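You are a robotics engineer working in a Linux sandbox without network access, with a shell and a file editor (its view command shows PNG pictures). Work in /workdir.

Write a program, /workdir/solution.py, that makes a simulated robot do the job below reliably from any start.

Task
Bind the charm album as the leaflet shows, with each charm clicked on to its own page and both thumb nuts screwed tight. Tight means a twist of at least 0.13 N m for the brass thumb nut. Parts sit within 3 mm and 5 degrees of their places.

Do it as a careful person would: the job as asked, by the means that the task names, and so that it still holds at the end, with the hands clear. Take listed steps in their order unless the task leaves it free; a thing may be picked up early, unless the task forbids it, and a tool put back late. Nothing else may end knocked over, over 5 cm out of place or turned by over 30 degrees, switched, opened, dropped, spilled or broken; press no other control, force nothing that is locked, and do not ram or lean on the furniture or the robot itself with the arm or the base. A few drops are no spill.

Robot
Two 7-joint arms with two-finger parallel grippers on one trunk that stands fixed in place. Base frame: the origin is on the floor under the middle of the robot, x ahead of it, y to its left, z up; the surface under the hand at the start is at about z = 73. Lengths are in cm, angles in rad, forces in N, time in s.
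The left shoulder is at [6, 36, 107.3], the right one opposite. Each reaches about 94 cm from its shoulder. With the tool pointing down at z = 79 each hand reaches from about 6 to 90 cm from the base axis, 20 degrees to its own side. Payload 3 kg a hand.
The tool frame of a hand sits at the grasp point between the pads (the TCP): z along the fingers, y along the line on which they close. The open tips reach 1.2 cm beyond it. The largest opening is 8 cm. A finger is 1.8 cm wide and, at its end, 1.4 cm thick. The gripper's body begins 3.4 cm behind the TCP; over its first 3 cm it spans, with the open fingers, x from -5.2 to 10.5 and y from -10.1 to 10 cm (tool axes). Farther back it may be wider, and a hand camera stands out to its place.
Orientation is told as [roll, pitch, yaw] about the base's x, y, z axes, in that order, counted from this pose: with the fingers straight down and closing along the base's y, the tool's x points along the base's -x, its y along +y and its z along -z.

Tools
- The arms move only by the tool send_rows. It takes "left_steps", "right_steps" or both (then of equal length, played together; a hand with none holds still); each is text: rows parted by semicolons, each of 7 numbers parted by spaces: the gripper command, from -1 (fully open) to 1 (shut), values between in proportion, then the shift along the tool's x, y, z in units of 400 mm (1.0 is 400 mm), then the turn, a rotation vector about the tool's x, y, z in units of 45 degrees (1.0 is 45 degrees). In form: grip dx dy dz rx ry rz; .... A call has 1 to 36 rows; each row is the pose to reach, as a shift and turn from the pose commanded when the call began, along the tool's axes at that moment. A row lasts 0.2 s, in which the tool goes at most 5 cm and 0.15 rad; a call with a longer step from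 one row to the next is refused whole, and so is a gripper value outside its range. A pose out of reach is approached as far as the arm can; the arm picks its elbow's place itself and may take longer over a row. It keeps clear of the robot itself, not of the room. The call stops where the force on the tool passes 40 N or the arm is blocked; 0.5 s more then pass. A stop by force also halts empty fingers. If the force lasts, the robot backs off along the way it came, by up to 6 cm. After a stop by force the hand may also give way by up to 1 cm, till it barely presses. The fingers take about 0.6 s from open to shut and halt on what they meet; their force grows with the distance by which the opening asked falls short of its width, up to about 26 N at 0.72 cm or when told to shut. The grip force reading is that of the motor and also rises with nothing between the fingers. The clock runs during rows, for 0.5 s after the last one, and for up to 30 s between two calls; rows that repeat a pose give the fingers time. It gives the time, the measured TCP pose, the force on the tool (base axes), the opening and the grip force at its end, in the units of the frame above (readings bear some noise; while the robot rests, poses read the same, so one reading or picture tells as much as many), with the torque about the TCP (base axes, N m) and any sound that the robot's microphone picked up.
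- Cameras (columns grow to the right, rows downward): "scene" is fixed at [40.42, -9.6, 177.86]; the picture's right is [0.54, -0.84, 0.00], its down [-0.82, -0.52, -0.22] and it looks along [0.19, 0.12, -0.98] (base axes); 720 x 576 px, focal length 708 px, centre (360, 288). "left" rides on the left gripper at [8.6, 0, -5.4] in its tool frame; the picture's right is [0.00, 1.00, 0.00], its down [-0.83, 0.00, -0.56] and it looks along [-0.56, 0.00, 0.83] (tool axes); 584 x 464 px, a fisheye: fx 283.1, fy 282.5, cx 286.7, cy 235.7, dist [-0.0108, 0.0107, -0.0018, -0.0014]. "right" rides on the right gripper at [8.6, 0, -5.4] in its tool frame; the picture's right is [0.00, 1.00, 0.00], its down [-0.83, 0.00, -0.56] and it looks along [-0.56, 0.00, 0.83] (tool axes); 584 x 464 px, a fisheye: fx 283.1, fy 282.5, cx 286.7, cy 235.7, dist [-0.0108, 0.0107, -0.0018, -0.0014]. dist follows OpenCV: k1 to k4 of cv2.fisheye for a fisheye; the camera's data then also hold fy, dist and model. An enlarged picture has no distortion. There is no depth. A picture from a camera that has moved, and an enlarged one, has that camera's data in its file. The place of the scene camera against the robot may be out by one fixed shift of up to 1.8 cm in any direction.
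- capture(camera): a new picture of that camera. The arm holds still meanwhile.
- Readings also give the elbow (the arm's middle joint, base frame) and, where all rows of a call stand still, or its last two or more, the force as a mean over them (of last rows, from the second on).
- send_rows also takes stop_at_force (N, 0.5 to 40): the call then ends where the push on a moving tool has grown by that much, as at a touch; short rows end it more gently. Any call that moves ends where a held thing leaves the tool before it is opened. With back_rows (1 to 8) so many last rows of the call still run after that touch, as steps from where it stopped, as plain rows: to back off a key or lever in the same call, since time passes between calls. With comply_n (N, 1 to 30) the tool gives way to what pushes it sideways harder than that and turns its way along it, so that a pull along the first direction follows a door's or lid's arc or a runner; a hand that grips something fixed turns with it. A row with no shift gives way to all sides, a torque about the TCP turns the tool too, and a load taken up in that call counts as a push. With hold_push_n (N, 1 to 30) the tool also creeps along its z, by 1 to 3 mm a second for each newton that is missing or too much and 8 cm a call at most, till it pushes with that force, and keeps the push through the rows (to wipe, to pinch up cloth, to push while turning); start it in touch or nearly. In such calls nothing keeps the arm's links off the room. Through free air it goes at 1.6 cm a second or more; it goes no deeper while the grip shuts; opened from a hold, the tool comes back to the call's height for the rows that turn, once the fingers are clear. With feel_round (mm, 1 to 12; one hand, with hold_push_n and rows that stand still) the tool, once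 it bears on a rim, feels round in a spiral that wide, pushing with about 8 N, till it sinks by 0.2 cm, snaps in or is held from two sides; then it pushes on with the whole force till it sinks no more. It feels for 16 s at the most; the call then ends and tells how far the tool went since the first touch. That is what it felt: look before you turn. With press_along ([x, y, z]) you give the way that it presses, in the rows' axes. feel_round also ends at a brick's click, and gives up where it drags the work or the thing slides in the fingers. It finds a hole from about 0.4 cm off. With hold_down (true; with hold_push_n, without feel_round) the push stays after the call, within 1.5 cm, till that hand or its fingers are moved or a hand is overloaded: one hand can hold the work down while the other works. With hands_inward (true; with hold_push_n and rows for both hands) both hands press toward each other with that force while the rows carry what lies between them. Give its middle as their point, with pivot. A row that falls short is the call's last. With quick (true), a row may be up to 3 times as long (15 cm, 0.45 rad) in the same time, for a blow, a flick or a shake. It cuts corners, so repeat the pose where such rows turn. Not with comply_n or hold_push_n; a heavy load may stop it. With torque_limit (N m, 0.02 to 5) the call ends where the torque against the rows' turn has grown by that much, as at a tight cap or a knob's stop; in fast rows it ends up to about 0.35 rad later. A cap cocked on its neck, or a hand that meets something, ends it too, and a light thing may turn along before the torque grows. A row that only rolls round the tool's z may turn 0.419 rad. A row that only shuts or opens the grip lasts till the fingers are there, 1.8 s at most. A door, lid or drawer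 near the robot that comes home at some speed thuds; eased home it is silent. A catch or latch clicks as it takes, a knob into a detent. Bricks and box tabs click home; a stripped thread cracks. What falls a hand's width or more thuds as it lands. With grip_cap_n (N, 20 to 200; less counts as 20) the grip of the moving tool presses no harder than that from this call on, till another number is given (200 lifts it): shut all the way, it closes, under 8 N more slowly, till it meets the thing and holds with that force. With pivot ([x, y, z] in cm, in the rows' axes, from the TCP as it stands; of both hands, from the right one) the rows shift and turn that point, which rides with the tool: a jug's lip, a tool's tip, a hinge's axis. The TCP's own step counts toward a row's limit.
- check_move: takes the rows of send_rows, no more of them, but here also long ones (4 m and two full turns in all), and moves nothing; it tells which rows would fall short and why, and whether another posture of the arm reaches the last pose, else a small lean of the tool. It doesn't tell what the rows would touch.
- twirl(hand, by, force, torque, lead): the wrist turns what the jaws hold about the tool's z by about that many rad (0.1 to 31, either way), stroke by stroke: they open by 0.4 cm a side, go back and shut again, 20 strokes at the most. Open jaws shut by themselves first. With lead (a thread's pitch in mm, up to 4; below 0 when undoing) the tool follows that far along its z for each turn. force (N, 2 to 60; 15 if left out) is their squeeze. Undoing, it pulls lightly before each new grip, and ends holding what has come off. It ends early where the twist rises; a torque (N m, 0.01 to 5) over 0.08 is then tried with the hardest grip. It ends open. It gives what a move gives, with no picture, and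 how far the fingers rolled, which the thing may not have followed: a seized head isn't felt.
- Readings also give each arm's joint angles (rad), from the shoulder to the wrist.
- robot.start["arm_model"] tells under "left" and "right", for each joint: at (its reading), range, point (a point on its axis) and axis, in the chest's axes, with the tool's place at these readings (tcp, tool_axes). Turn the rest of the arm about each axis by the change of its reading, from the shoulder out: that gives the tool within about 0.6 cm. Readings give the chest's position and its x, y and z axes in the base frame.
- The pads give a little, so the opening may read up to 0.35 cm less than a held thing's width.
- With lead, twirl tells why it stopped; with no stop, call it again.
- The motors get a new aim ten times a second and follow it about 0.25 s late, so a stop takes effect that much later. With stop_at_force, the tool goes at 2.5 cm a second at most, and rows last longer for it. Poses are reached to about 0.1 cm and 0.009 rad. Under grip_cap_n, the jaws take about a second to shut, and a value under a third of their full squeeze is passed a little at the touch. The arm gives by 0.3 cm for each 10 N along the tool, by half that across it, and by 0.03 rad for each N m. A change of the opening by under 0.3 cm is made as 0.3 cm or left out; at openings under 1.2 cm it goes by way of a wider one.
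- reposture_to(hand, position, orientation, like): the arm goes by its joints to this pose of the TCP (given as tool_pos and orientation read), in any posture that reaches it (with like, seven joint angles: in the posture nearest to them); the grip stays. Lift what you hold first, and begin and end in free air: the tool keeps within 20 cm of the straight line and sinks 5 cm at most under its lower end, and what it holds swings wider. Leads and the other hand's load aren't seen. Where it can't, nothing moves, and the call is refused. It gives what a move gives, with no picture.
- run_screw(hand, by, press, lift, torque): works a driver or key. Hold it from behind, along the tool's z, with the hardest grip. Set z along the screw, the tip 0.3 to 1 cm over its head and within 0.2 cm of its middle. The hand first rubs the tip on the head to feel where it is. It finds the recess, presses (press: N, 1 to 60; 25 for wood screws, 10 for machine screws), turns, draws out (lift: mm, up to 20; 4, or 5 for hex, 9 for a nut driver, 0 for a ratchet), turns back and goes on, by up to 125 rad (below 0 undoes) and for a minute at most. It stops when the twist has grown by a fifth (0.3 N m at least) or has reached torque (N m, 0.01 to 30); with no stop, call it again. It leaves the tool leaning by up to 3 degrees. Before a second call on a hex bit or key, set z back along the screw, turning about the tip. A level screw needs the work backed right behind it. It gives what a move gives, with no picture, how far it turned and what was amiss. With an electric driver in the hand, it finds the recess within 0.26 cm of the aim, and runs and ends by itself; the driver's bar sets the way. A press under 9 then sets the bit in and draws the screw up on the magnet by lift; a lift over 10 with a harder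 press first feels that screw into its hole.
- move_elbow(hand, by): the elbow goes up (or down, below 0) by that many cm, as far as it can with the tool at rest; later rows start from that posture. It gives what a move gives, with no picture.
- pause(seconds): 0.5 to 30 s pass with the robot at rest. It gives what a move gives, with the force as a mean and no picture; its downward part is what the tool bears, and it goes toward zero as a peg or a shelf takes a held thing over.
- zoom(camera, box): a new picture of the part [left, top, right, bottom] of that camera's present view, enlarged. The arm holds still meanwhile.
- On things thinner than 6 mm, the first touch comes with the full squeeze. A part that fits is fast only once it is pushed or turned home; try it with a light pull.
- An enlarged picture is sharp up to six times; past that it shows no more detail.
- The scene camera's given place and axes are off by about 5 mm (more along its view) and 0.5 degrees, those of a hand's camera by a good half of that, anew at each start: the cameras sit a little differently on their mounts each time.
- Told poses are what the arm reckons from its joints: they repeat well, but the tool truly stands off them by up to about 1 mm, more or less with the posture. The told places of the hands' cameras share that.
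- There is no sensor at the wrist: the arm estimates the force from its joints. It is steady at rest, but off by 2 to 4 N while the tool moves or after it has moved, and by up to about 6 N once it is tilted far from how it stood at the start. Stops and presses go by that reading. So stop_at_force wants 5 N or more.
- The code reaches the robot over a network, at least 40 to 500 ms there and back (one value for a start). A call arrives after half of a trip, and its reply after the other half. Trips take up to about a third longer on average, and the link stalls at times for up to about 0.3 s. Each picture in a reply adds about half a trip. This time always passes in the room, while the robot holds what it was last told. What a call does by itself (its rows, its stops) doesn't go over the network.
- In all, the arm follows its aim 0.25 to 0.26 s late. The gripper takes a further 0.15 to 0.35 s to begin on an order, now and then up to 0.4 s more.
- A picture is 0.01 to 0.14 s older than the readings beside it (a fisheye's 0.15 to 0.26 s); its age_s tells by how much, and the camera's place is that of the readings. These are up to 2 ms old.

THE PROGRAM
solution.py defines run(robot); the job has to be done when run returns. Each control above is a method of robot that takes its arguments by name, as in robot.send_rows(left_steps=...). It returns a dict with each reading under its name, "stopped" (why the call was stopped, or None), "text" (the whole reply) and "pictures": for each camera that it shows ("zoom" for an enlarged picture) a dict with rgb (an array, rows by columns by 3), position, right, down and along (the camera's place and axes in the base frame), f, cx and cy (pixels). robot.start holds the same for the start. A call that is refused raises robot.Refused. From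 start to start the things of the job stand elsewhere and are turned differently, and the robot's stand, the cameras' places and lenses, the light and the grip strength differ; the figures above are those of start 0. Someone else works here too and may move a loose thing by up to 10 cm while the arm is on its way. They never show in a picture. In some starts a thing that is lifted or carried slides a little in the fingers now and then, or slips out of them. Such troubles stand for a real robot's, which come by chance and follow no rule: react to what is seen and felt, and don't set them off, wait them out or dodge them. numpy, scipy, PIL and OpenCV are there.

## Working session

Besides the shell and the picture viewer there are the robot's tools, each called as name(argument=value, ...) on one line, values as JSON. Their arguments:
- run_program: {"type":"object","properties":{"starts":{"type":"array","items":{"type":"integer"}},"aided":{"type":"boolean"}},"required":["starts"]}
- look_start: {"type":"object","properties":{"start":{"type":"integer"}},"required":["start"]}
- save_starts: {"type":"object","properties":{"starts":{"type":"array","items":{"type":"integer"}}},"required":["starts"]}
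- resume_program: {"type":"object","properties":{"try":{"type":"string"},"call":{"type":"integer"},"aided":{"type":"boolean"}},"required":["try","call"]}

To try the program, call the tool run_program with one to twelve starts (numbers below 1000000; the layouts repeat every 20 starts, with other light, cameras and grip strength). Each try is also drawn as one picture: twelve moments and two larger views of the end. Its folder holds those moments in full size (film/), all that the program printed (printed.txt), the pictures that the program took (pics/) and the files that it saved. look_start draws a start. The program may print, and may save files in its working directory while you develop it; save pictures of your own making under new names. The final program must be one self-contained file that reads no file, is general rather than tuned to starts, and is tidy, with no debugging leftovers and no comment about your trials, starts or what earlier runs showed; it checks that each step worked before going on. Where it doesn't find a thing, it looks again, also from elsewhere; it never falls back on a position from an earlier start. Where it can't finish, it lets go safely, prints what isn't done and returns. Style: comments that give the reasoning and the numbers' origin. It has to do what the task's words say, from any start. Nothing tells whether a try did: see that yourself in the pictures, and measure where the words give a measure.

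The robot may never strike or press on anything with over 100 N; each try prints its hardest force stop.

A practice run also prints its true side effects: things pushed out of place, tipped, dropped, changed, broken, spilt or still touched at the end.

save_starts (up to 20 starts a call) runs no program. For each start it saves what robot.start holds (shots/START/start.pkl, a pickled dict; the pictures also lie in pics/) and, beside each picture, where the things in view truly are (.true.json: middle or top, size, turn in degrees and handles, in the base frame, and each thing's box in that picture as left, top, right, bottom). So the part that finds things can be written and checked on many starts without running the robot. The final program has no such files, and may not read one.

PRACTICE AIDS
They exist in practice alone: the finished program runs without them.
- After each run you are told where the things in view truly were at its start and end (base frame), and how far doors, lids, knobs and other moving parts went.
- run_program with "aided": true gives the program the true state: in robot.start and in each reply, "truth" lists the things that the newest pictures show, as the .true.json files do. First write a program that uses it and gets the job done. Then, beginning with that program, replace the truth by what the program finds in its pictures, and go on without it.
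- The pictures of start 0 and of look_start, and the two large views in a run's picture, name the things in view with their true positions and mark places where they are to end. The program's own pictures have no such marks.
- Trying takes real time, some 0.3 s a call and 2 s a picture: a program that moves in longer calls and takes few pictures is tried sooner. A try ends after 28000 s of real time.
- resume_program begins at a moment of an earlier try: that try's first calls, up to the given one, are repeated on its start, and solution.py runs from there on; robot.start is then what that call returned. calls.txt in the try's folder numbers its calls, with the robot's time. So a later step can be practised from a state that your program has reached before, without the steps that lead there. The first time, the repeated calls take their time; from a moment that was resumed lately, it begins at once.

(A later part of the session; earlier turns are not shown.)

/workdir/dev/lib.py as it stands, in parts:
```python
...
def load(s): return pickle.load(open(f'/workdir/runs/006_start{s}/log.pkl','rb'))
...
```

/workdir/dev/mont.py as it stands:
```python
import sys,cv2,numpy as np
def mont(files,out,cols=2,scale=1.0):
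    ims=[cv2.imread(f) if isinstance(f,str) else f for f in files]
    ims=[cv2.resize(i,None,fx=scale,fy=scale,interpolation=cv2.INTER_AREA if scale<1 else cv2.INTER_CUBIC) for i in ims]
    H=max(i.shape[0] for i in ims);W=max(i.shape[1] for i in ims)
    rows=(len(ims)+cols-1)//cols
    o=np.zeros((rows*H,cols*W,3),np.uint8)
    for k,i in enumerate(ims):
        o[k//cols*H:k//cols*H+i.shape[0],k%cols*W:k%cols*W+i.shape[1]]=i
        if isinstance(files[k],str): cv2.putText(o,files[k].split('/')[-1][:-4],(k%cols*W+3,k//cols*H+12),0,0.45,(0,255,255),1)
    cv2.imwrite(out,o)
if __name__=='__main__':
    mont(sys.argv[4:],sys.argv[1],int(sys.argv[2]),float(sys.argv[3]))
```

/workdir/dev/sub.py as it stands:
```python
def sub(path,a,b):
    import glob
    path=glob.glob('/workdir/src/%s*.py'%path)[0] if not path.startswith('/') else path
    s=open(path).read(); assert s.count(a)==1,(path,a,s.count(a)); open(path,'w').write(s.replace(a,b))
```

```bash
cd /workdir && cat dev/mock.py && cat dev/rp.py && cat dev/lib.py dev/ik.py && ls runs dev exp
```

```text
"""Kinematic mock with a painter's renderer, for logic tests only."""
from p1 import *
import lib,os,traceback
RGB={'wood':(196,160,112),'brass':(205,160,60),'purple':(130,95,165),'white':(235,235,232),'teal':(60,150,150),'red':(165,40,35),'blue':(75,125,185),'yellow':(225,180,50),'green':(105,145,70),'pink':(235,165,170),'black':(58,55,52)}
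GREY=(120,126,132)
class Mock:
    class Refused(Exception): pass
    def __init__(s,n,seed=0,slip=0.0,slide=0.0,tele=False,frames=None):
        s.start=pickle.load(open(f'/workdir/shots/{n}/start.pkl','rb')); s.w=bench_from(truth(n),n); s.rng=np.random.default_rng(seed)
        for p,f in zip(s.w.parts,pickle.load(open('frames.pkl','rb')).get(n,[])):
            if p.page and tilt(f)>70: f=f if f[:2,2]@(f-s.w.board)[:2,3]>0 else f@turn('x',180)
            elif p.page: f=upright(f)
            if p.shape is not PAGE: p.frame=f if tilt(f)>5 else levelled(f,s.w.floor(f[:3,3])+p.shape.thick/2)
        for p in s.w.parts:
            if p.frame is None:
                while True:
                    f=s.w.board@pose((s.rng.uniform(-36,36),s.rng.uniform(-14,10),BOARD_Z+p.shape.thick/2)); t=s.w.terrain()
                    if t.sunk(apply(f,at_height(polar(3.5,np.arange(0,360,15)))),t.wide)<0 and t.sunk(apply(f,STILL),t.wide)<0: p.frame=f; break
        if os.environ.get('FLIP'):
            for p in s.w.charms:
                if tilt(p.frame)<5: p.frame=p.frame@turn('x',180)
        s.H={h:Hand(s,h) for h in('left','right')}; s.t=0; s.slip,s.slide,s.tele=slip,slide,tele; s.events=[]; s.calls=0; s.ter=None; s.heard=None
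        for h in s.H.values(): h.gap=8.; h.turned=0
    def ev(s,*a): s.events.append(a); print('      MOCK',round(s.t),*a)
    def terrain(s):
        if s.ter is None:
            s.ter=s.w.terrain(); s.ter.thin=cv2.erode(s.ter.heights,np.ones((3,3),np.uint8))
            full=s.w.fixtures; s.w.fixtures=lambda:full()[:-2]; s.ter.low=cv2.erode(s.w.terrain().heights,np.ones((3,3),np.uint8)); del s.w.fixtures
        return s.ter
    def reply(s,stopped=None,**k):
        r=dict(time=s.t,stopped=stopped,text='',**k)
        if s.heard: r['heard']=s.heard; s.heard=None
        for n,h in s.H.items():
            r[n+'_tool_pos']=list(h.tool[:3,3]); r[n+'_orientation']=list(Rotation.from_matrix((h.tool@DOWN)[:3,:3]).as_euler('xyz')); r[n+'_finger_gap']=h.gap
            r[n+'_joint angles']=[0]*6+[np.radians(h.sign*h.wrist(h.tool.copy())[1]-45)]; r[n+'_wrist_force']=[0,0,0]
        return r
    def on_posts(s,p,f):
        q=apply(inv(s.w.album)@f,at_height(p.shape.holes[:2]))[:,:2]
        return max(norm(PAGE.holes[:2]-x,axis=1).min() for x in q)
    def drop(s,h,wild=False):
        p=h.part; f=h.tool@h.load; h.part=None; w=s.w; low=apply(f,p.shape.solid)[:,2].min()-w.album[2,3]
        if getattr(p,'snapped',False): p.frame=f; p.bound=True
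        elif p.page is None and s.on_posts(p,f)<.2 and low<POST_HEIGHT+.1:
            p.frame=levelled(f,f[2,3] if p.shape is NUT else w.album[2,3]+w.stack()+p.shape.thick/2); p.bound=p.shape is not NUT
        else:
            if wild: f=pose((*s.rng.normal(0,1.2,2),0))@f@turn('z',s.rng.normal(0,25))
            back=p.page is not None and (f[2,2]<0 or wild and s.rng.random()<.4)
            f=levelled(f,0)@turn('x',180*back); t=s.terrain()
            for k in range(60):
                c=t.cells(apply(f,p.shape.solid)); z=t.heights[c[:,0],c[:,1]]
                if z.max()-np.percentile(z,35)<.05: break
                f=pose((*s.rng.normal(0,.2+k/20,2),0))@f
            p.frame=raised(f,z.max()+p.shape.thick/2)
            if not wild and low+w.album[2,3]-z.max()>1: s.ev('HIGH DROP',p.name)
        s.ter=None; return p
    def jaws(s,h,gap):
        if h.part:
            if gap>h.gap+.1: s.drop(h); h.gap=gap
            return
        if gap<h.gap:
            for o in s.H.values():
                if o.part and norm((o.tool@o.load-h.tool)[:3,3])<1.5:
                    h.part=o.part; h.load=inv(h.tool)@o.tool@o.load; o.part=None; h.gap=np.ptp(apply(h.load,h.part.shape.solid)[:,1])-.2; s.ev('handover',h.load[:3,3].round(2),h.load[2,2].round(2)); return
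            for p in s.w.parts:
                if p.frame is None: continue
                q=apply(inv(h.tool),p.solid()); m=(abs(q[:,0])<.9)&(q[:,2]<1.2)&(q[:,2]>-.6)&(abs(q[:,1])<h.gap/2+.1)
                if m.sum()>2 and np.ptp(q[m,1])>max(gap,.5):
                    if p.bound: s.ev('TOOK BOUND',p.name); p.bound=False
                    h.part=p; h.load=pose((0,-(q[m,1].max()+q[m,1].min())/2,0))@inv(h.tool)@p.frame; h.gap=np.ptp(q[m,1])-.08; p.frame=None; s.ter=None; return
        h.gap=gap
    def blocked(s,h,tool):
        t=s.terrain()
        d=max(t.sunk(apply(tool,finger_skin(h.gap+.1)),t.thin),t.sunk(apply(tool,skin(tuple(BODY),.8)),t.thin),t.sunk(apply(tool,skin(tuple(finger_roots(round(h.gap,1))),.4)),t.thin))
        if d>.05: return 'hand'
        if h.part:
            p=h.part; f=tool@h.load; P=apply(f,p.shape.solid); low=P[:,2].min()-s.w.album[2,3]
            if p.page and p.page.frame is not None and norm((f-p.page.frame@p.seat)[:2,3])<.13:
                return 'seat' if f[2,3]<(p.page.frame@p.seat)[2,3] else None
            e=9 if p.page else s.on_posts(p,f)
            if e<.5:
                if low<POST_HEIGHT and e>.12: return 'tips'
                if p.shape is NUT: return 'seat' if low<POST_HEIGHT-NUT_ENTRY else None
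                return 'seat' if low<s.w.stack() else None
            if t.sunk(P,t.thin)>.02: return 'part'
    def send_rows(s,left_steps=None,right_steps=None,stop_at_force=None):
        h=s.H['left' if left_steps else 'right']; rows=np.array([r.split() for r in (left_steps or right_steps).split(';')],float); s.calls+=1
        assert len(rows)<=36 and abs(rows[:,0]).max()<=1.0001
        T=[h.tool]+[h.tool@twist(r[1:]*np.repeat([40,np.pi/4],3)) for r in rows]; s.t+=.75
        for a,b in zip(T,T[1:]):
            d,an=apart(a,b)
            if d>5.001 or np.radians(an)>.1501: raise s.Refused(f'long row {d} {an}')
        for r,a,b in zip(rows,T,T[1:]):
            s.t+=.2; g=(1-r[0])*4
            if abs(g-h.gap)>.05 and not(h.part and g<h.gap): s.jaws(h,g); s.t+=.6*(apart(a,b)[0]<1e-3)
            if b[2,2]>-.5: pass
            elif h.stretch(b)>72.5 or abs(h.wrist(b.copy())[1])>164: s.ev('OUT OF REACH',round(h.stretch(b),1),round(h.wrist(b.copy())[1]))
            d=apart(a,b)[0]; n=int(d/(.04 if stop_at_force else .8))+1; six=untwist(inv(a)@b); was=s.blocked(h,a)
            for k in range(1,n+1):
                t=a@twist(six*k/n); why=s.blocked(h,t)
                if why=='hand' and h.gap<.1 and not h.part and abs(t[2,3]-h.tool[2,3])<1e-3:
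                    for p in s.w.loose():
                        if norm((p.frame-t)[:2,3])<p.shape.radius+2 and s.w.terrain([p]).sunk(apply(t,finger_skin(0)),s.w.terrain([p]).heights)<0:
                            f=pose((T[-1]-t)[:3,3])@levelled(p.frame,0); p.frame=raised(f,s.w.floor(f[:3,3])+p.shape.thick/2); s.ter=None; s.ev('pushed',p.name); why=s.blocked(h,t); break
                if why and not(was and t[2,3]>=h.tool[2,3]-1e-3):
                    s.t+=.5
                    if why=='seat' and h.part.page and (stop_at_force or 0)>15: h.part.snapped=True; s.heard='snap'
                    if not stop_at_force or why=='hand': s.ev('HIT',why,h.part and h.part.name,apply(inv(s.w.board),t[:3,3]).round(1),stop_at_force)
                    return s.reply('force')
                h.tool=t
            if s.tele:
                for p in s.w.loose():
                    if norm(p.frame[:3,3]-h.tool[:3,3])<8 and s.tele:
                        f0=p.frame; p.frame=None; t=s.w.terrain()
                        for k in range(300):
                            f=levelled(pose((*polar(s.rng.uniform(5,10),[s.rng.uniform(0,360)])[0],0))@f0@turn('z',s.rng.normal(0,30)),s.w.board[2,3]+BOARD_Z+p.shape.thick/2)
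                            if t.sunk(apply(f,p.shape.solid*(1.3,1.3,1))+UP*.05,t.wide)<0 and s.w.bears(p.shape,f): f0=f; break
                        p.frame=f0; s.ter=None; s.tele=False; s.ev('teleport',p.name)
            if h.part and d>.9:
                if s.rng.random()<s.slip: p=s.drop(h,True); h.gap=0; s.ev('slip',p.name,apply(inv(s.w.board),p.frame[:3,3]).round(1)); return s.reply('left the tool')
                if s.rng.random()<s.slide: h.load=twist(np.r_[s.rng.normal(0,.2),0,.1,0,s.rng.normal(0,.06),0])@h.load; s.ev('slide',h.part.name)
        return s.reply()
    def pause(s,seconds): s.t+=seconds; return s.reply()
    def twirl(s,hand,by,force,torque,lead):
        h=s.H[hand]; s.calls+=1
        if h.part: s.drop(h)
        n=min(s.w.nuts,key=lambda n:apart(n.frame,h.tool)[0]); assert apart(n.frame,h.tool)[0]<1.3
        if s.slip and s.rng.random()<.15: h.gap=1.7; s.ev('broke off'); raise s.Refused('broke off')
        n=n; left=(n.frame[2,3]-.55-s.w.album[2,3]-s.w.stack())/.075*2*np.pi; a=min(by,left); n.frame=raised(n.frame,-a*.075/2/np.pi); s.ter=None
        h.tool=raised(h.tool,-a*lead/20/np.pi); h.gap=2.8; s.t+=3.4*a; n.bound=a<by
        return s.reply('torque asked for' if a<by else None,**{'fingers rolled':a,'strokes':4})
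    def render(s,h,lens,size):
        C=h.tool@h.mount; im=np.full((size[1],size[0],3),(165,172,168),np.uint8); eye=C[:3,3]; items=[]; w=s.w
        def poly(P,col):
            if 'dist' in lens: P=np.vstack([np.linspace(a,b,8,endpoint=False) for a,b in zip(P,np.roll(P,-1,0))])
            Q=apply(inv(C),P)
            if (Q[:,2]<.3).any():
                if (Q[:,2]<.3).all(): return
                o=[]
                for a,b in zip(Q,np.roll(Q,-1,0)):
                    if a[2]>=.3: o.append(a)
                    if (a[2]-.3)*(b[2]-.3)<0: o.append(a+(b-a)*(.3-a[2])/(b[2]-a[2]))
                Q=np.array(o)
            cv2.fillPoly(im,[np.clip(pixels(lens,Q)*16,-4e5,4e5).astype(np.int32)],tuple(int(c) for c in col),cv2.LINE_AA,4)
        def prism(f,cs,half,col,holes=(),bore=.3,back=None):
            e=apply(inv(f),eye); sg=1 if e[2]>0 else -1; col=np.array(col)
            for a,b in zip(cs,np.roll(cs,-1,0)):
                if np.cross(np.r_[b-a,0],np.r_[e[:2]-a,0])[2]<0: poly(apply(f,[(*a,-half),(*b,-half),(*b,half),(*a,half)]),col*.72)
            poly(apply(f,at_height(cs,sg*half)),back if back and sg<0 else col)
            for o in holes: poly(apply(f,at_height(o+polar(bore,np.arange(0,360,20)),sg*half)),col*.35)
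        def box(f,lo,hi,col): lo,hi=np.array(lo,float),np.array(hi,float); prism(f@pose((0,0,(lo[2]+hi[2])/2)),block(lo[:2],hi[:2])[[0,2,3,1]],(hi[2]-lo[2])/2,col)
        box(w.board,(*BOARD_LOW,TABLE_Z),(*BOARD_HIGH,BOARD_Z),GREY)
        L=w.leaflet@turn('x',60); box(L,(-21.2,0,-.05),(21.2,30.3,0),(235,232,220))
        for x in(-20.2,-12.1,-4,8.1,20.3): box(L,(x-.04,0,0),(x+.04,28,.001),(90,90,90))
        for y in(.7,9.4): box(L,(-20.2,y-.04,0),(20.3,y+.04,.001),(90,90,90))
        for r in RAILS.values(): items.append((w.board[2,3]+.2,lambda r=r:[box(w.board@r,(x-.4,-2.2,-1),(x+.4,2.2,-.15),RGB['wood']) for x in(3.8,-3.8)]))
        items.append((w.board[2,3]-.1,lambda:prism(raised(w.album,-.15),PAGE.corners,.15,(130,75,50))))
        parts=[(p,p.frame) for p in w.parts if p.frame is not None]+[(x.part,x.tool@x.load) for x in s.H.values() if x.part]
        for p,f in parts: items.append((f[2,3]+p.shape.thick/2,lambda p=p,f=f:prism(f,p.shape.corners,p.shape.thick/2,RGB[p.colour],p.shape.holes,back=p.page and RGB['wood'])))
        for o in PAGE.holes[:2]:
            for z in np.arange(.1,POST_HEIGHT,.15): items.append((w.album[2,3]+z+.1,lambda o=o,z=z:prism(w.album@pose((*o,min(z+.075,POST_HEIGHT-.075))),polar(.25 if z<6.1 else .15,np.arange(0,360,20)),.075,(250,210,110))))
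        for lo,hi in finger_ends(h.gap)+finger_roots(h.gap): items.append((h.tool[2,3]-lo[2]-1.1,lambda lo=lo,hi=hi:box(h.tool,lo,hi,(35,35,38))))
        for _,f in sorted(items,key=lambda i:i[0]): f()
        im=np.clip(cv2.GaussianBlur(im,(0,0),.8)+s.rng.normal(0,2,im.shape),0,255).astype(np.uint8)
        return dict(lens,rgb=im,position=C[:3,3],right=C[:3,0],down=C[:3,1],along=C[:3,2])
    def capture(s,camera):
        h=s.H[camera]; s.t+=.3; return dict(pictures={camera:s.render(h,{k:h.lens[k] for k in('f','fy','cx','cy','dist')},(584,464))})
    def zoom(s,camera,box):
        h=s.H[camera]; s.t+=.3; L=h.lens; l,t,r,b=box; assert r>l and b>t
        e=np.array([(x,y) for x in(l,(l+r)/2,r) for y in(t,(t+b)/2,b)],float); d=(e-(L['cx'],L['cy']))/L['f']; a=norm(d,axis=1,keepdims=True)+1e-9; q=d/a*np.tan(np.minimum(a,1.25))
        m=(q.max(0)+q.min(0))/2; f=584/np.ptp(q,axis=0).max()
        return dict(pictures={'zoom':s.render(h,dict(f=f,cx=292-f*m[0],cy=292-f*m[1]),(584,584))})
def trial(n,seed=0,verbose=True,**k):
    m=Mock(n,seed,**k); lib.Arms.calibrate=lambda self,hand,page:(setattr(page,'frame',levelled(page.frame,75.15)),True)[1]
    lib.fit_leaflet=lambda views,board:board@inv(m.w.board)@m.w.leaflet
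    def dbgp(*a,view=None,shape=None,frame=None,**x):
        if verbose: print('%4d'%m.t,*[round(float(x),2) if isinstance(x,(float,np.floating)) else np.round(x,2) if isinstance(x,(tuple,np.ndarray)) else x for x in a])
        if view is not None and verbose>1:
            vs=view if isinstance(view,list) else [view]; cv2.imwrite('/tmp/m_%04d_%s.jpg'%(m.t,a[0]),np.hstack([draw(v,shape,frame) if frame is not None else v.rgb[...,::-1] for v in vs]))
    lib.debug=dbgp; lib.change=lambda a,b:untwist(inv(a)@b)*(1,1,1,57.3,57.3,57.3); t0=time.process_time()
    try: lib.run(m)
    except Exception: traceback.print_exc(file=sys.stdout)
    if any(p.frame is not None and p.frame[2,2]<0 for p in m.w.charms): print('BACK UP')
    print('== start',n,'seed',seed,'robot time',round(m.t),'calls',m.calls,'cpu',round(time.process_time()-t0),'unbound',[p.name for p in m.w.parts if not p.bound],[e[0] for e in m.events],flush=True)
if __name__=='__main__':
    a=dict(x.split('=') for x in sys.argv[1:] if '=' in x)
    for n in [int(x) for x in sys.argv[1:] if '=' not in x]: trial(n,int(a.get('seed',0)),int(a.get('v',0)),slip=float(a.get('slip',0)),slide=float(a.get('slide',0)),tele=int(a.get('tele',0)))
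"""Replays the first survey from a run's saved pictures."""
from p1 import *
import lib
def pics(run):
    out=[]
    for f in sorted(glob.glob(f'/workdir/runs/{run}/pics/*.json')):
        if 'true' in f or 'scene' in f: continue
        d=json.load(open(f)); d['file']=f[:-5]+'.png'; out.append(d)
    return out
def rgb(d): return dict(d,rgb=cv2.imread(d['file'])[...,::-1].copy())
class Replay:
    class Refused(Exception): pass
    def __init__(s,run):
        n=int(run.split('start')[1]); s.start=pickle.load(open(f'/workdir/shots/{n%20}/start.pkl','rb')); s.P=pics(run)
        s.mount={}
        for side in('left','right'):
            h=Hand(s,side); s.mount[side]=h.mount; s.start['pictures'][side]=dict(s.start['pictures'][side],**{k:v for k,v in rgb(s.P.pop(0)).items() if k not in('position','right','down','along')})
def replay(run):
    r=Replay(run); J=Job(r)
    def picture(h,box=None):
        p=rgb(r.P.pop(0)); h.tool=camera_pose(p)@inv(r.mount[h.side]); return View(p,h.tool@h.mount,h.screens(h.tool),h.cast)
    Hand.picture=picture; Hand.move=lambda *a,**k:None
    def travel(self,h,goal): h.tool=goal
    Arms.travel=travel
    return J,r
lib.debug=lambda *a,**k:print(*[round(float(x),2) if isinstance(x,(float,np.floating)) else x for x in a])
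if __name__=='__main__':
    J,r=replay(sys.argv[1]); keep=[]; fp=lib.find_parts
    def f(b,V,h=None): keep.append(V); fp(b,V,h); raise StopIteration
    lib.find_parts=f
    try: J.survey()
    except StopIteration: pass
    b=J.bench
    for v in keep[0]:
        fr,sh=refine(BOARD_EDGES,[v],b.board,LOOSE*(1,1,1,.1,.1,.1),(.4,.3)+REACHES); print('board in one view',round(sh,2),untwist(inv(b.board)@fr)*(1,1,1,57,57,57),v.picture['age_s'])
        for p in b.pages:
            if v.shows(p.solid()).all():
                fr,sh=refine(PAGE,[v],p.frame,LEVEL*(1,1,.01,1,1,1),(.5,.4,.3)+REACHES); print('     ',p.name,round(sh,2),fr[:3,3])
import glob,pickle,json,time,sys
import mont
def debug(*a,**k): pass
for f in sorted(glob.glob('/workdir/src/s[0-9]_*.py')): exec(compile(open(f).read(),f,'exec'))
np.set_printoptions(precision=3,suppress=True,linewidth=170)
STARTS=(0,2,3,4,5,7,11,13,14,15)
def load(s): return pickle.load(open(f'/workdir/runs/006_start{s}/log.pkl','rb'))
def draw(view,shape,frame,im=None,col=(255,0,255)):
    im=view.rgb[...,::-1].copy() if im is None else im
    P,_=visible_edges(shape,frame,view)
    for u in view.project(apply(frame,P)): cv2.circle(im,tuple((u*16).astype(int)),24,col,-1,cv2.LINE_AA,4)
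    return im
def dbg(run,n):
    d=pickle.load(open(glob.glob(f'/workdir/runs/{run}*/d{n:03d}.pkl')[0],'rb'))
    d['V']=[View(dict(p,rgb=cv2.imdecode(p['png'],1)),c,s) for p,c,s in d['views']]
    return d
from p1 import *
def restore(run,t,s):
    S=pickle.load(open(sorted(glob.glob(f'/workdir/runs/{run}/state_*.pkl'),key=lambda f:abs(int(f[-8:-4])-t))[0],'rb'))
    st=pickle.load(open(f'/workdir/shots/{s}/start.pkl','rb')); J=Job(FakeRobot(st)); b=J.bench
    b.board,b.album,b.leaflet=S['board'],S['album'],S['leaflet']
    for p,d in zip(b.parts,S['parts']): vars(p).update(d)
    for h,d in zip(J.hands,S['hands']): vars(h).update(d)
    return J,st
def fk(M,q):
    T=np.eye(4)
    for p,a,at,x in zip(M['point'],M['axis'],M['at'],q):
        T=T@pose(p)@twist(np.r_[0,0,0,np.array(a)*(x-at)])@pose(-np.array(p))
    return T@pose(M['tcp'],np.array(M['tool_axes']).T)
def ik(st,side,goal,n=20):
    M=st['arm_model'][side]; C=pose(st['chest position'],np.array(st['chest axes']).T); R=np.array(M['range']); rng=np.random.default_rng(0); out=[]
    for k in range(n):
        q0=np.clip(np.array(M['at'])+rng.normal(0,.5,7)*(k>0),R[:,0]+.02,R[:,1]-.02)
        f=least_squares(lambda q:np.r_[untwist(inv(goal)@C@fk(M,q))*(1,1,1,20,20,20),.01*(q-M['at'])],q0,bounds=R.T)
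        out.append((round(norm(f.fun[:6]),2),f.x.round(2)))
    return sorted(out,key=lambda o:o[0])
if __name__=='__main__':
    for t,n,name in((498,67,'strip'),(498,75,'pink'),(683,90,'strip')):
        J,st=restore('016_start102',t,2); d=dbg('016_start102',n); h=J.hands[0]; b=J.bench
        if name=='pink':
            p=b.pages[3]; [s for s in b.strips if not s.bound][0].bound=True
        else: p=[s for s in b.strips if not s.bound][0]; p.seat=strip_seat(3 if t<600 else 4)
        p.frame=None; h.part=p; h.load=d['load']; h.tool=d['tool']; h.width=h.gap=5.8 if n<90 else 1.8; h.beyond=[]
        w=placing(p,h,h.load,h.width,b.seat(p),b.terrain()); print(n,'seat tool',w[1][:3,3],w[1][:3,2],h.stretch(w[1]),h.wrist(w[1]),ik(st,'left',w[1],3)[0])
        feet=PAGE.holes[:2]; P=apply(b.album,np.vstack([at_height(feet,z) for z in np.linspace(max(b.stack(),2.5),POST_HEIGHT,5)]))
        o=sorted(J.vantages(h,P,w[1]),key=lambda o:o[0]+norm((o[1]-h.tool)[:3,3])/20); ter=b.terrain(); o=[x for x in o if J.clearance(h,x[1],ter)>1.5]
        for c,tl in o[:3]: print('   ',round(c,1),tl[:3,3],round(h.stretch(tl),1),h.wrist(tl),ik(st,'left',tl,3)[0])
    print(st['arm_model']['left'])
    S=pickle.load(open('/workdir/runs/016_start102/state_0813.pkl','rb'))
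    for g in S['hands'][0]['beyond']: print(g[:3,3],g[:3,2],round(h.stretch(g),1),h.wrist(g),ik(st,'left',g,3)[0])
dev:
c1.pkl
c1.py
c2.py
c3.py
c4.py
c5.py
c6.py
collect1.py
e18.py
e19.py
e20.py
f1.py
f2.py
found0.pkl
found11.pkl
found13.pkl
found14.pkl
found15.pkl
found2.pkl
found3.pkl
found4.pkl
found5.pkl
found7.pkl
frames.pkl
g0.py
g1.npy
g1.py
g2.py
h1.py
ho.py
i1.py
ik.py
k1.py
l1.py
leaflets.pkl
lib.py
m0.py
m1.py
mock.py
mont.py
mounts.pkl
p1.py
p2.py
r1.py
r2.py
r3.py
rp.py
s7_old.txt
src_016
sub.py
t1.py
t2.py
t3.py
t4.py
t5.py
t6.py
vis0.py

exp:
dbg.py
e1.py
e18.py
e19.py
e2.py
e3.py
e4.py
e5.py
reach.py

runs:
002_start10
003_start10
004_start10
005_start10
006_start0
006_start11
006_start13
006_start14
006_start15
006_start2
006_start3
006_start4
006_start5
006_start7
007_start10
008_start10
009_start10
010_start10
011_start10
012_start10
013_start10
014_start10
014_start18
014_start6
014_start8
015_start10
015_start15
015_start4
015_start5
016_start100
016_start102
016_start104
016_start113
017_start102
018_start207
018_start213
019_start213
```

```bash
cd /workdir && cat exp/e19.py && cut -c1-190 runs/019_start213/printed.txt | head -90; cat dev/p1.py | head -40
```

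```text
def run(robot):
    H=[Hand(robot,'left'),Hand(robot,'right')]; rng=np.random.default_rng(int(robot.start['left_tool_pos'][0]*100))
    def go(h,t,tag):
        st=h.move(t,t,step=3.5); q=np.array(h.reply[h.side+'_joint angles']); print('%4d'%h.reply['time'],h.side,tag,t[:3,3].round(),q,round(apart(h.tool,t)[0],2),st or '',flush=True); return q
    def fix(h,t):
        like=[0.5*0,0.3,0,2,0,1.1,0]; t0=h.reply['time']
        try: h.note(h.ask('reposture_to',hand=h.side,position=list(t[:3,3]),orientation=list(Rotation.from_matrix((t@DOWN)[:3,:3]).as_euler('xyz')),like=like)); print('   reposture',round(h.reply['time']-t0,1),np.array(h.reply[h.side+'_joint angles']),apart(h.tool,t),h.reply['text'][:0])
        except Trouble as e: print(e)
    for h in H: go(h,tool_pose((54,24*h.sign,110)),'spot')
    for h in H:
        for y in(11,33): go(h,tool_pose((55,(y*h.sign-18),107)),'over')
        go(h,h.home,'home')
    for h,home in zip(H*2,[(42,52,105),(52,62,92),(52,62,92),(58,58,90)]):
        home=tool_pose((home[0],home[1]*h.sign,home[2])); go(h,home,'home'); fix(h,home)
        for k in range(7):
            for j in range(2):
                while True:
                    t=tool_pose((rng.uniform(42,66),h.sign*rng.uniform(-18,45),84),rng.uniform(-180,180))
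                    if h.reaches(t): break
                q=go(h,t,'low ')
            q=go(h,home,'home')
            if abs(q[0])>1.7: fix(h,home)
   1 left spot [ 54.  24. 110.] [ 0.26 -0.18 -0.02  2.2  -0.    1.12  0.25] 0.02 
   4 right spot [ 54. -24. 110.] [ 0.09 -0.18  0.15  2.2   0.03  1.12  0.22] 0.1 
   7 left over [ 55.  -7. 107.] [ 0.48  0.29  0.23  1.72 -0.01  1.09  0.72] 1.2 
   9 left over [ 55.  15. 107.] [ 0.34 -0.03  0.11  2.06 -0.07  1.16  0.47] 2.06 
  13 left home [ 42.  52. 105.] [ 0.01 -0.49 -0.4   2.57 -0.22  1.04 -0.24] 0.11 
  14 right over [ 55. -29. 107.] [ 0.04 -0.15  0.1   2.25  0.02  1.05  0.13] 0.1 
  17 right over [ 55. -51. 107.] [-0.14 -0.1  -0.15  2.19 -0.02  1.05 -0.28] 0.06 
  19 right home [ 42. -52. 105.] [-0.21 -0.46 -0.2   2.58 -0.1   1.01 -0.34] 0.06 
  21 left home [ 42.  52. 105.] [ 0.01 -0.49 -0.4   2.58 -0.22  1.03 -0.24] 0.07 
   reposture 1.8 [-0.42 -0.45  0.    2.59  0.    1.   -0.42] (np.float64(0.01414213562373843), np.float64(0.33408884199827066)) 
  28 left low  [49. -6. 84.] [ 0.38  0.54  0.4   2.01 -0.33  0.65 -1.73] 0.16 
  30 left low  [ 64. -12.  84.] [ 0.46  0.98  0.36  1.21 -0.35  1.01 -1.92] 0.04 
  35 left home [ 42.  52. 105.] [-0.31 -0.44 -0.1   2.58 -0.05  1.   -0.38] 0.27 
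  39 left low  [58. 27. 84.] [ 0.07  0.33  0.09  2.32 -0.07  0.49 -1.74] 0.16 
  42 left low  [55. 43. 84.] [-0.24  0.28  0.08  2.4  -0.04  0.46 -2.3 ] 0.09 
  46 left home [ 42.  52. 105.] [-0.43 -0.45  0.02  2.58  0.01  1.   -0.42] 0.11 
  50 left low  [54. 42. 84.] [-0.19  0.25  0.06  2.45 -0.03  0.45 -1.96] 0.13 
  55 left low  [59. 43. 84.] [ 0.23  0.39 -0.34  2.26  0.24  0.53  0.42] 0.13 
  58 left home [ 42.  52. 105.] [ 0.1  -0.51 -0.5   2.58 -0.28  1.03 -0.2 ] 0.1 
  66 left low  [49. 34. 84.] [ 0.83  0.21 -0.72  2.61  0.35  0.41 -3.41] 0.09 
  70 left low  [ 49. -15.  84.] [ 1.23  0.71 -0.41  1.71  0.38  0.8  -2.7 ] 0.15 
  77 left home [ 42.  52. 105.] [ 0.46 -0.65 -0.81  2.56 -0.51  1.12 -0.01] 0.07 
  85 left low  [54.  3. 84.] [ 2.74 -0.86 -2.08  2.01 -1.    0.91 -2.68] 0.06 
  91 left low  [47. 20. 84.] [ 2.48 -0.31 -2.19  2.56 -0.58  0.47 -0.07] 0.05 
  95 left home [ 42.  52. 105.] [ 2.03  0.56 -2.48  2.57  0.38  1.07 -0.72] 0.14 
   reposture 5.8 [-0.42 -0.45  0.    2.58  0.    1.   -0.42] (np.float64(0.0489897948556609), np.float64(0.162056923403532)) 
 107 left low  [ 50. -16.  84.] [ 0.48  0.76  0.46  1.65 -0.43  0.83 -1.14] 0.18 
 111 left low  [64. 27. 84.] [-0.15  0.48  0.29  2.08 -0.23  0.61 -1.32] 0.07 
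 115 left home [ 42.  52. 105.] [-0.51 -0.45  0.09  2.58  0.04  1.01 -0.45] 0.04 
 118 left low  [65. 22. 84.] [-0.08  0.54  0.32  1.98 -0.27  0.65  0.73] 0.2 
 121 left low  [57.  2. 84.] [ 0.18  0.57  0.41  1.96 -0.36  0.68  0.87] 0.14 
 126 left home [ 42.  52. 105.] [-0.45 -0.44  0.03  2.58  0.02  1.   -0.43] 0.24 
 128 right home [ 52. -62.  92.] [-0.23  0.17 -0.29  2.29  0.07  0.69 -0.57] 0.04 
   reposture 1.5 [-0.45  0.16 -0.07  2.29  0.01  0.69 -0.53] (np.float64(0.029999999999986083), np.float64(0.3670864833180953)) 
 135 right low  [58. -1. 84.] [ 0.15  0.63  0.47  1.88 -0.41  0.73 -1.12] 0.33 
 138 right low  [49. -5. 84.] [-0.16  0.48  0.75  2.25 -0.6   0.6  -2.17] 0.09 
 144 right home [ 52. -62.  92.] [-0.69  0.17  0.18  2.29 -0.05  0.69 -0.48] 0.07 
 149 right low  [43. -9. 84.] [-0.15  0.28  0.72  2.51 -0.44  0.45 -1.36] 0.07 
 152 right low  [60.  4. 84.] [ 0.32  0.69  0.35  1.73 -0.32  0.78 -0.14] 0.1 
 157 right home [ 52. -62.  92.] [-0.45  0.16 -0.07  2.29  0.01  0.69 -0.52] 0.2 
 161 right low  [ 56. -18.  84.] [ 0.01  0.36  0.32  2.3  -0.22  0.52 -0.37] 0.12 
 164 right low  [ 56. -35.  84.] [-0.14  0.28  0.15  2.4  -0.08  0.46 -0.14] 0.07 
 167 right home [ 52. -62.  92.] [-0.46  0.16 -0.06  2.29  0.01  0.68 -0.52] 0.15 
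 171 right low  [44. -2. 84.] [ 0.24  0.32  0.45  2.38 -0.29  0.49 -0.58] 0.26 
 175 right low  [ 46. -40.  84.] [-0.45  0.08  0.34  2.73 -0.07  0.34 -2.3 ] 0.05 
 180 right home [ 52. -62.  92.] [-0.6   0.16  0.08  2.29 -0.02  0.68 -0.5 ] 0.11 
 185 right low  [ 55. -13.  84.] [-0.13  0.42  0.54  2.25 -0.41  0.56 -1.67] 0.08 
 188 right low  [ 51. -15.  84.] [ 0.1   0.28  0.32  2.41 -0.19  0.47 -0.39] 0.06 
 192 right home [ 52. -62.  92.] [-0.41  0.17 -0.11  2.29  0.03  0.68 -0.54] 0.1 
 199 right low  [50. 14. 84.] [ 0.34  0.74  0.57  1.75 -0.53  0.81 -1.86] 0.08 
 204 right low  [ 59. -43.  84.] [-0.12  0.36 -0.01  2.26  0.01  0.52 -0.38] 0.21 
 207 right home [ 52. -62.  92.] [-0.34  0.16 -0.17  2.29  0.05  0.69 -0.55] 0.14 
 210 right low  [ 56. -42.  84.] [-0.25  0.29  0.12  2.4  -0.09  0.46 -1.5 ] 0.13 
 215 right low  [ 63. -21.  84.] [ 0.45  0.48 -0.19  2.05  0.16  0.62  1.03] 0.12 
 219 right home [ 52. -62.  92.] [-0.18  0.18 -0.33  2.29  0.1   0.68 -0.59] 0.14 
 221 left home [52. 62. 92.] [-0.48  0.17 -0.03  2.29  0.    0.69 -0.52] 0.02 
   reposture 1.1 [-0.48  0.16 -0.03  2.29  0.    0.69 -0.52] (np.float64(0.030000000000001446), np.float64(0.38452235788399586)) 
 227 left low  [45. 18. 84.] [ 0.06  0.15  0.35  2.62 -0.14  0.37  0.38] 0.18 
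 230 left low  [56. 41. 84.] [-0.09  0.28 -0.01  2.4   0.    0.46  1.37] 0.06 
 234 left home [52. 62. 92.] [-0.53  0.16  0.01  2.3  -0.01  0.68 -0.51] 0.12 
 239 left low  [ 42. -13.  84.] [ 0.47  0.58  0.48  1.97 -0.41  0.68  0.9 ] 0.27 
 245 left low  [64.  8. 84.] [-0.3   0.84  0.85  1.78 -0.8   0.9  -2.03] 0.11 
 251 left home [52. 62. 92.] [-0.95  0.18  0.43  2.29 -0.12  0.68 -0.43] 0.03 
 256 left low  [46. -4. 84.] [ 0.05  0.57  0.72  2.12 -0.6   0.68  0.52] 0.12 
 260 left low  [54. 28. 84.] [-0.28  0.28  0.4   2.44 -0.24  0.45  1.24] 0.14 
 263 left home [52. 62. 92.] [-0.89  0.17  0.37  2.29 -0.09  0.69 -0.45] 0.09 
 267 left low  [47. 37. 84.] [-0.43  0.11  0.38  2.69 -0.11  0.36  1.78] 0.13 
 272 left low  [49. 14. 84.] [-0.37  0.38  0.79  2.42 -0.56  0.52  0.34] 0.14 
 276 left home [52. 62. 92.] [-1.13  0.21  0.61  2.29 -0.18  0.69 -0.4 ] 0.25 
 282 left low  [46. 35. 84.] [-1.16  0.19  1.09  2.71 -0.48  0.37 -2.49] 0.11 
 290 left low  [59. 17. 84.] [ 0.1   0.43  0.23  2.15 -0.17  0.57  1.45] 0.06 
 294 left home [52. 62. 92.] [-0.6   0.16  0.08  2.29 -0.02  0.68 -0.5 ] 0.18 
 297 left low  [56. 32. 84.] [-0.38  0.32  0.43  2.37 -0.27  0.5  -0.99] 0.26 
 302 left low  [42.  9. 84.] [-0.42  0.36  0.96  2.52 -0.66  0.5  -2.52] 0.11 
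 309 left home [52. 62. 92.] [-1.09  0.2   0.57  2.29 -0.17  0.7  -0.39] 0.02 
 316 left low  [59. -2. 84.] [-0.16  0.9   0.9   1.76 -0.87  0.93 -2.06] 0.05 
 319 left low  [57. 14. 84.] [-0.45  0.59  0.84  2.17 -0.7   0.69 -1.31] 0.07 
 324 left home [52. 62. 92.] [-1.06  0.18  0.55  2.3  -0.15  0.69 -0.41] 0.15 
 325 right home [ 58. -58.  90.] [-0.09  0.31 -0.31  2.16  0.14  0.69 -0.5 ] 0.05 
   reposture 1.7 [-0.39  0.29 -0.01  2.16 -0.    0.69 -0.4 ] (np.float64(0.10440306508910455), np.float64(0.3533341573259122)) 
 330 right low  [ 57. -30.  84.] [-0.14  0.32  0.23  2.34 -0.15  0.49 -0.65] 0.18 
 334 right low  [60.  7. 84.] [ 0.35  0.77  0.37  1.61 -0.35  0.83 -0.62] 0.07 
 339 right home [ 58. -58.  90.] [-0.35  0.29 -0.05  2.17  0.02  0.69 -0.41] 0.18 
 344 right low  [61.  4. 84.] [ 0.31  0.74  0.36  1.66 -0.34  0.81 -0.56] 0.08 
 348 right low  [61.  3. 84.] [ 0.02  0.82  0.7   1.69 -0.65  0.87 -2.35] 0.04 
 355 right home [ 58. -58.  90.] [-0.47  0.29  0.07  2.16 -0.03  0.68 -0.38] 0.11 
 360 right low  [59.  3. 84.] [ 0.5   0.64  0.14  1.79 -0.13  0.73  1.83] 0.15 
 366 right low  [53. 10. 84.] [ 0.17  0.79  0.69  1.75 -0.65  0.85 -0.67] 0.11 
 372 right home [ 58. -58.  90.] [-0.72  0.32  0.32  2.15 -0.15  0.69 -0.3 ] 0.47 
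 375 right low  [ 47. -28.  84.] [-0.45  0.13  0.61  2.68 -0.21  0.37 -0.05] 0.11 
from lib import *
class FakeRobot:
    def __init__(s,start): s.start=start
SH={'strip':STRIP,'tag':PAGE,'album':PAGE,'ring':RING,'flower':FLOWER,'hexagon':HEXAGON,'sun':SUN,'cog':COG,'thumb':NUT}
def truth(s):
    T={}
    for f in glob.glob(f'/workdir/shots/{s}/pics/*.true.json'):
        for t in json.load(open(f))['things']: T[(t['name'],tuple(t['centre']))]=t
    return list(T.values())
LF=pickle.load(open('/workdir/dev/leaflets.pkl','rb'))
def bench_from(T,s=None):
    ref={'black':(0,-20),'blue':(9.5,-20),'green':(-9.5,-20),'yellow':(0,20),'pink':(9.5,20)}
    t=[t for t in T if t['name'].split()[0] in ref][0]; bx,by=np.array(t['centre'][:2])-ref[t['name'].split()[0]]
    b=Bench(); B=pose((bx+1.5,by,74.7))@turn('z',-90)
    for t in T:
        sh=SH[t['name'].split()[1]]; c=list(t['centre'])
        p=[p for p in b.parts if p.shape is sh and p.frame is None and (sh is not PAGE or p.colour==t['name'].split()[0])][0]
        if sh is PAGE: c[2]=75.15
        elif t['tilt']==0 and c[2]>74.4: c[2]=74.1+sh.thick/2
        p.frame=pose(c)@turn('z',t['yaw']+(12.75 if sh is COG else 0)); p.tilt=t['tilt']
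        if 0<t['tilt']<180:
            q=apply(inv(B),c); d=[(q[0]-40,(1,0)),(-40-q[0],(-1,0)),(q[1]-13.35,(0,1)),(-17.65-q[1],(0,-1))]
            o=B[:3,:3]@[*max(d)[1],0]; p.frame=twist(np.r_[c,np.cross(UP,o)*np.radians(t['tilt'])])@turn('z',t['yaw'])
    b.board=B; b.album=B.copy(); b.leaflet=B@(pose((0,16,-1.3)) if s is None else LF[s])
    return b

if __name__=='__main__':
  for s in map(int,sys.argv[1:]):
    st=pickle.load(open(f'/workdir/shots/{s}/start.pkl','rb')); H=[Hand(FakeRobot(st),h) for h in ('left','right')]
    b=bench_from(truth(s),s); out=[]; t0=time.time()
    full=apply(b.album,block((-6.2,-2.9,0),(6.2,2.9,STACK+.1)))
    shut=[p.name for p in b.strips+b.charms+b.nuts if p.frame is not None and apart(p.frame,b.album)[0]<16 and not grasps(p,H,b.terrain([p],[full]))]
    order=[x for lv in range(5) for x in ((b.strips,lv),([b.pages[lv]],lv),([b.charms[lv]],lv))]+[([n],0) for n in b.nuts]
    for group,lv in order:
        best=None
        group=[p for p in group if not p.bound and p.frame is not None]
        if not group: continue
        for p in group:
            if p.shape is STRIP: p.seat=strip_seat(lv)
            seat=b.seat(p); ter=b.terrain([p]); P=plans(p,H,seat,ter)
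```

```bash
cd /workdir && python3 - <<'E'
import json,glob
names={}
for n in range(20):
    for f in glob.glob(f'shots/{n}/pics/*scene*.true.json')+glob.glob(f'shots/{n}/*scene*.true.json'):
        d=json.load(open(f))
        L=d if isinstance(d,list) else d.get('things',d)
        for t in L:
            names.setdefault(t['name'],[]).append((n,t.get('middle') or t.get('top'),t.get('size')))
for k,v in names.items():
    ys=[p[1][1] for p in v if p[1]]; xs=[p[1][0] for p in v if p[1]]
    print(k,len(v),'x',min(xs),max(xs),'y',min(ys),max(ys),v[0][2])
E
```

```text
Traceback (most recent call last):
  File "<stdin>", line 11, in <module>
ValueError: min() iterable argument is empty
```

```bash
cd /workdir && python3 - <<'E'
import json,glob
names={}
for n in range(20):
    for f in glob.glob(f'shots/{n}/pics/*.true.json'):
        for t in json.load(open(f))['things']:
            names.setdefault(t['name'],[]).append((n,t['centre']))
for k,v in names.items():
    ys=[p[1][1] for p in v]; xs=[p[1][0] for p in v]
    print(k,len(v),'x',min(xs),max(xs),'y',min(ys),max(ys))
E
python3 - <<'E'
import cv2,numpy as np,glob
ims=[cv2.resize(cv2.imread(glob.glob(f'/workdir/shots/{n}/pics/*scene.png')[0]),(360,288)) for n in range(20)]
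cv2.imwrite('/workdir/v/a.png',np.vstack([np.hstack(ims[i:i+5]) for i in range(0,20,5)]))
E
```

```text
spine strip 300 x 37.4 83.4 y -26.0 41.3
blue tag page 60 x 64.0 79.0 y -38.0 -18.0
yellow tag page 60 x 54.5 69.5 y 2.0 22.0
green tag page 60 x 45.0 60.0 y -38.0 -18.0
pink tag page 60 x 64.0 79.0 y 2.0 22.0
black album cover 60 x 54.5 69.5 y -38.0 -18.0
gold ring charm 60 x 40.9 78.0 y -7.5 37.2
purple flower charm 60 x 38.8 73.2 y -48.7 -10.2
white hexagon charm 60 x 42.4 81.7 y -4.1 41.0
teal sun charm 60 x 39.0 79.1 y -10.8 41.5
red cog charm 60 x 44.0 84.2 y -53.4 1.1
brass thumb nut 60 x 38.7 77.5 y -44.2 17.8
```

View /workdir/v/a.png

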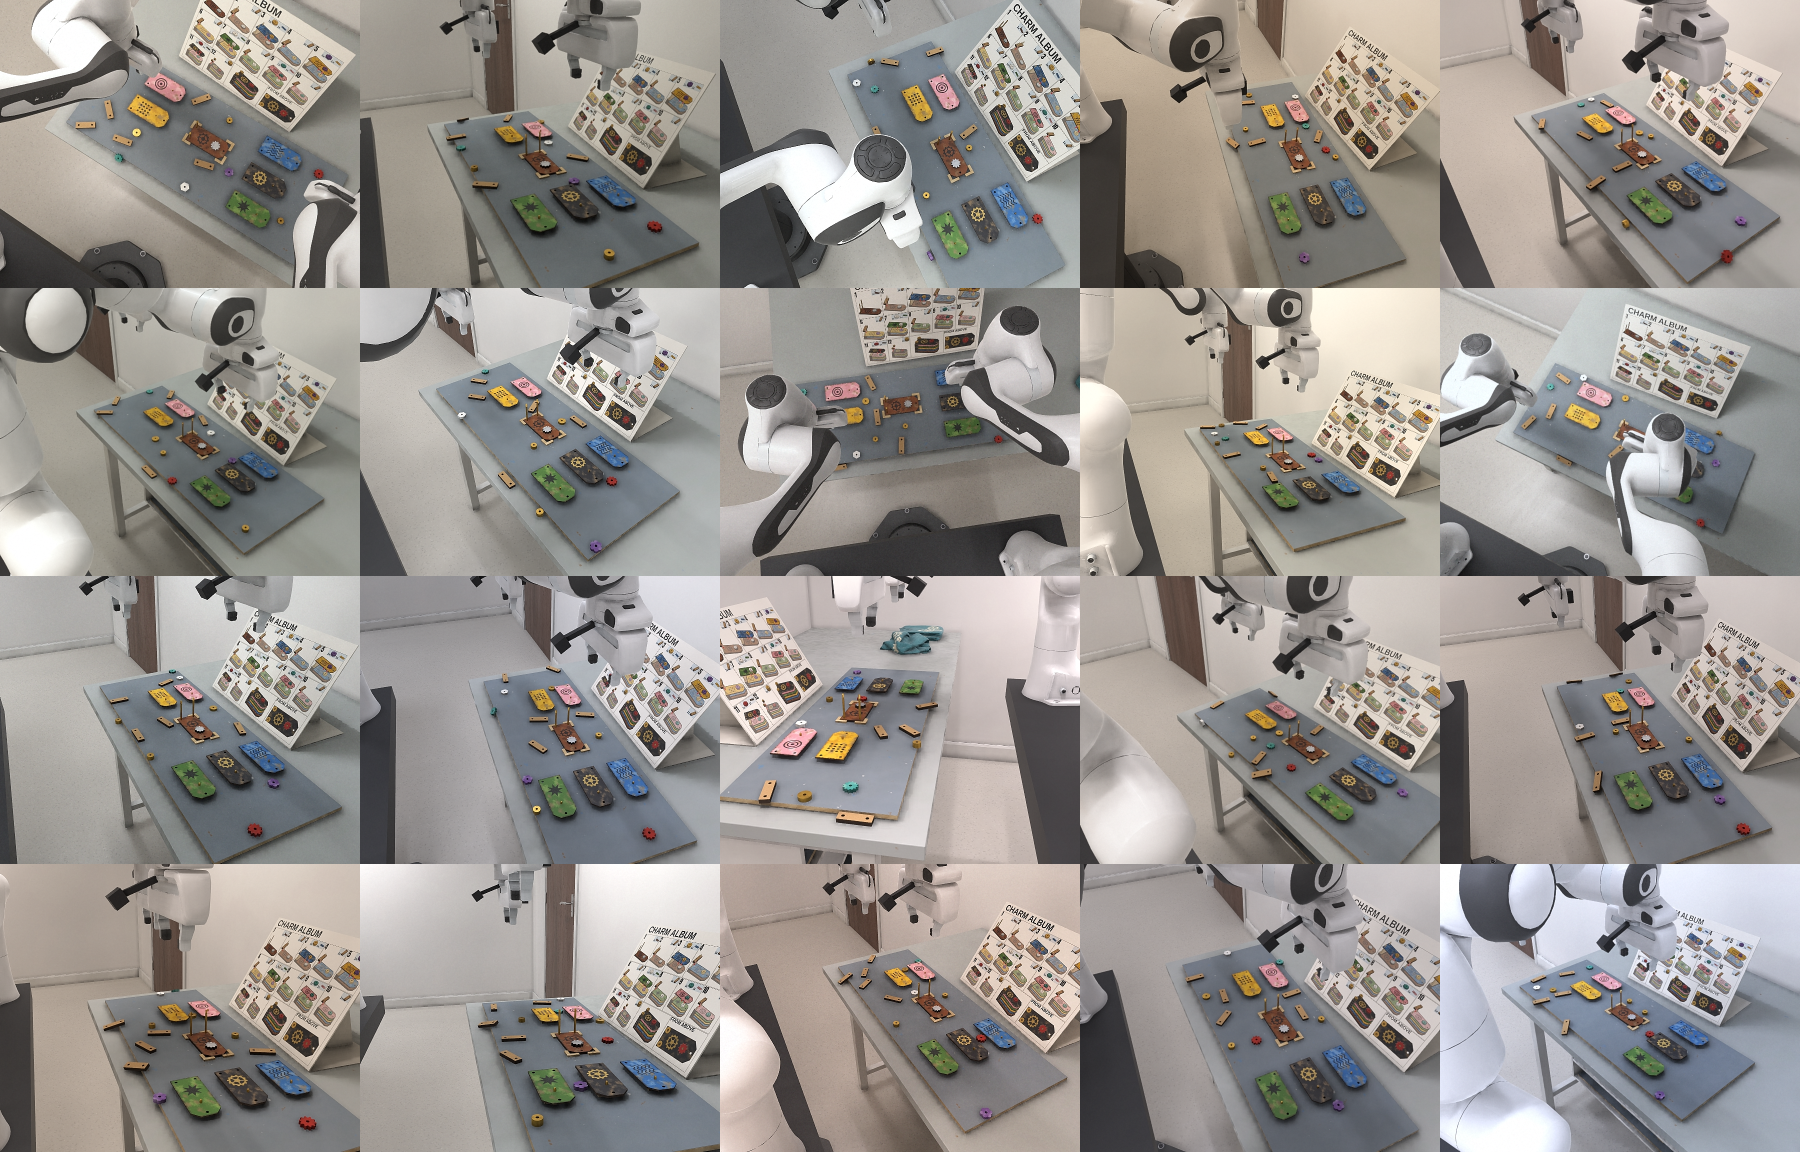

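```bash
cd /workdir && python3 - <<'E'
import cv2,numpy as np,glob
ims=[cv2.resize(cv2.imread(glob.glob(f'/workdir/shots/{n}/pics/*right.png')[0]),(380,302)) for n in range(20)]
cv2.imwrite('/workdir/v/a.png',np.vstack([np.hstack(ims[i:i+5]) for i in range(0,20,5)]))
E
```

```text
(no output)
```

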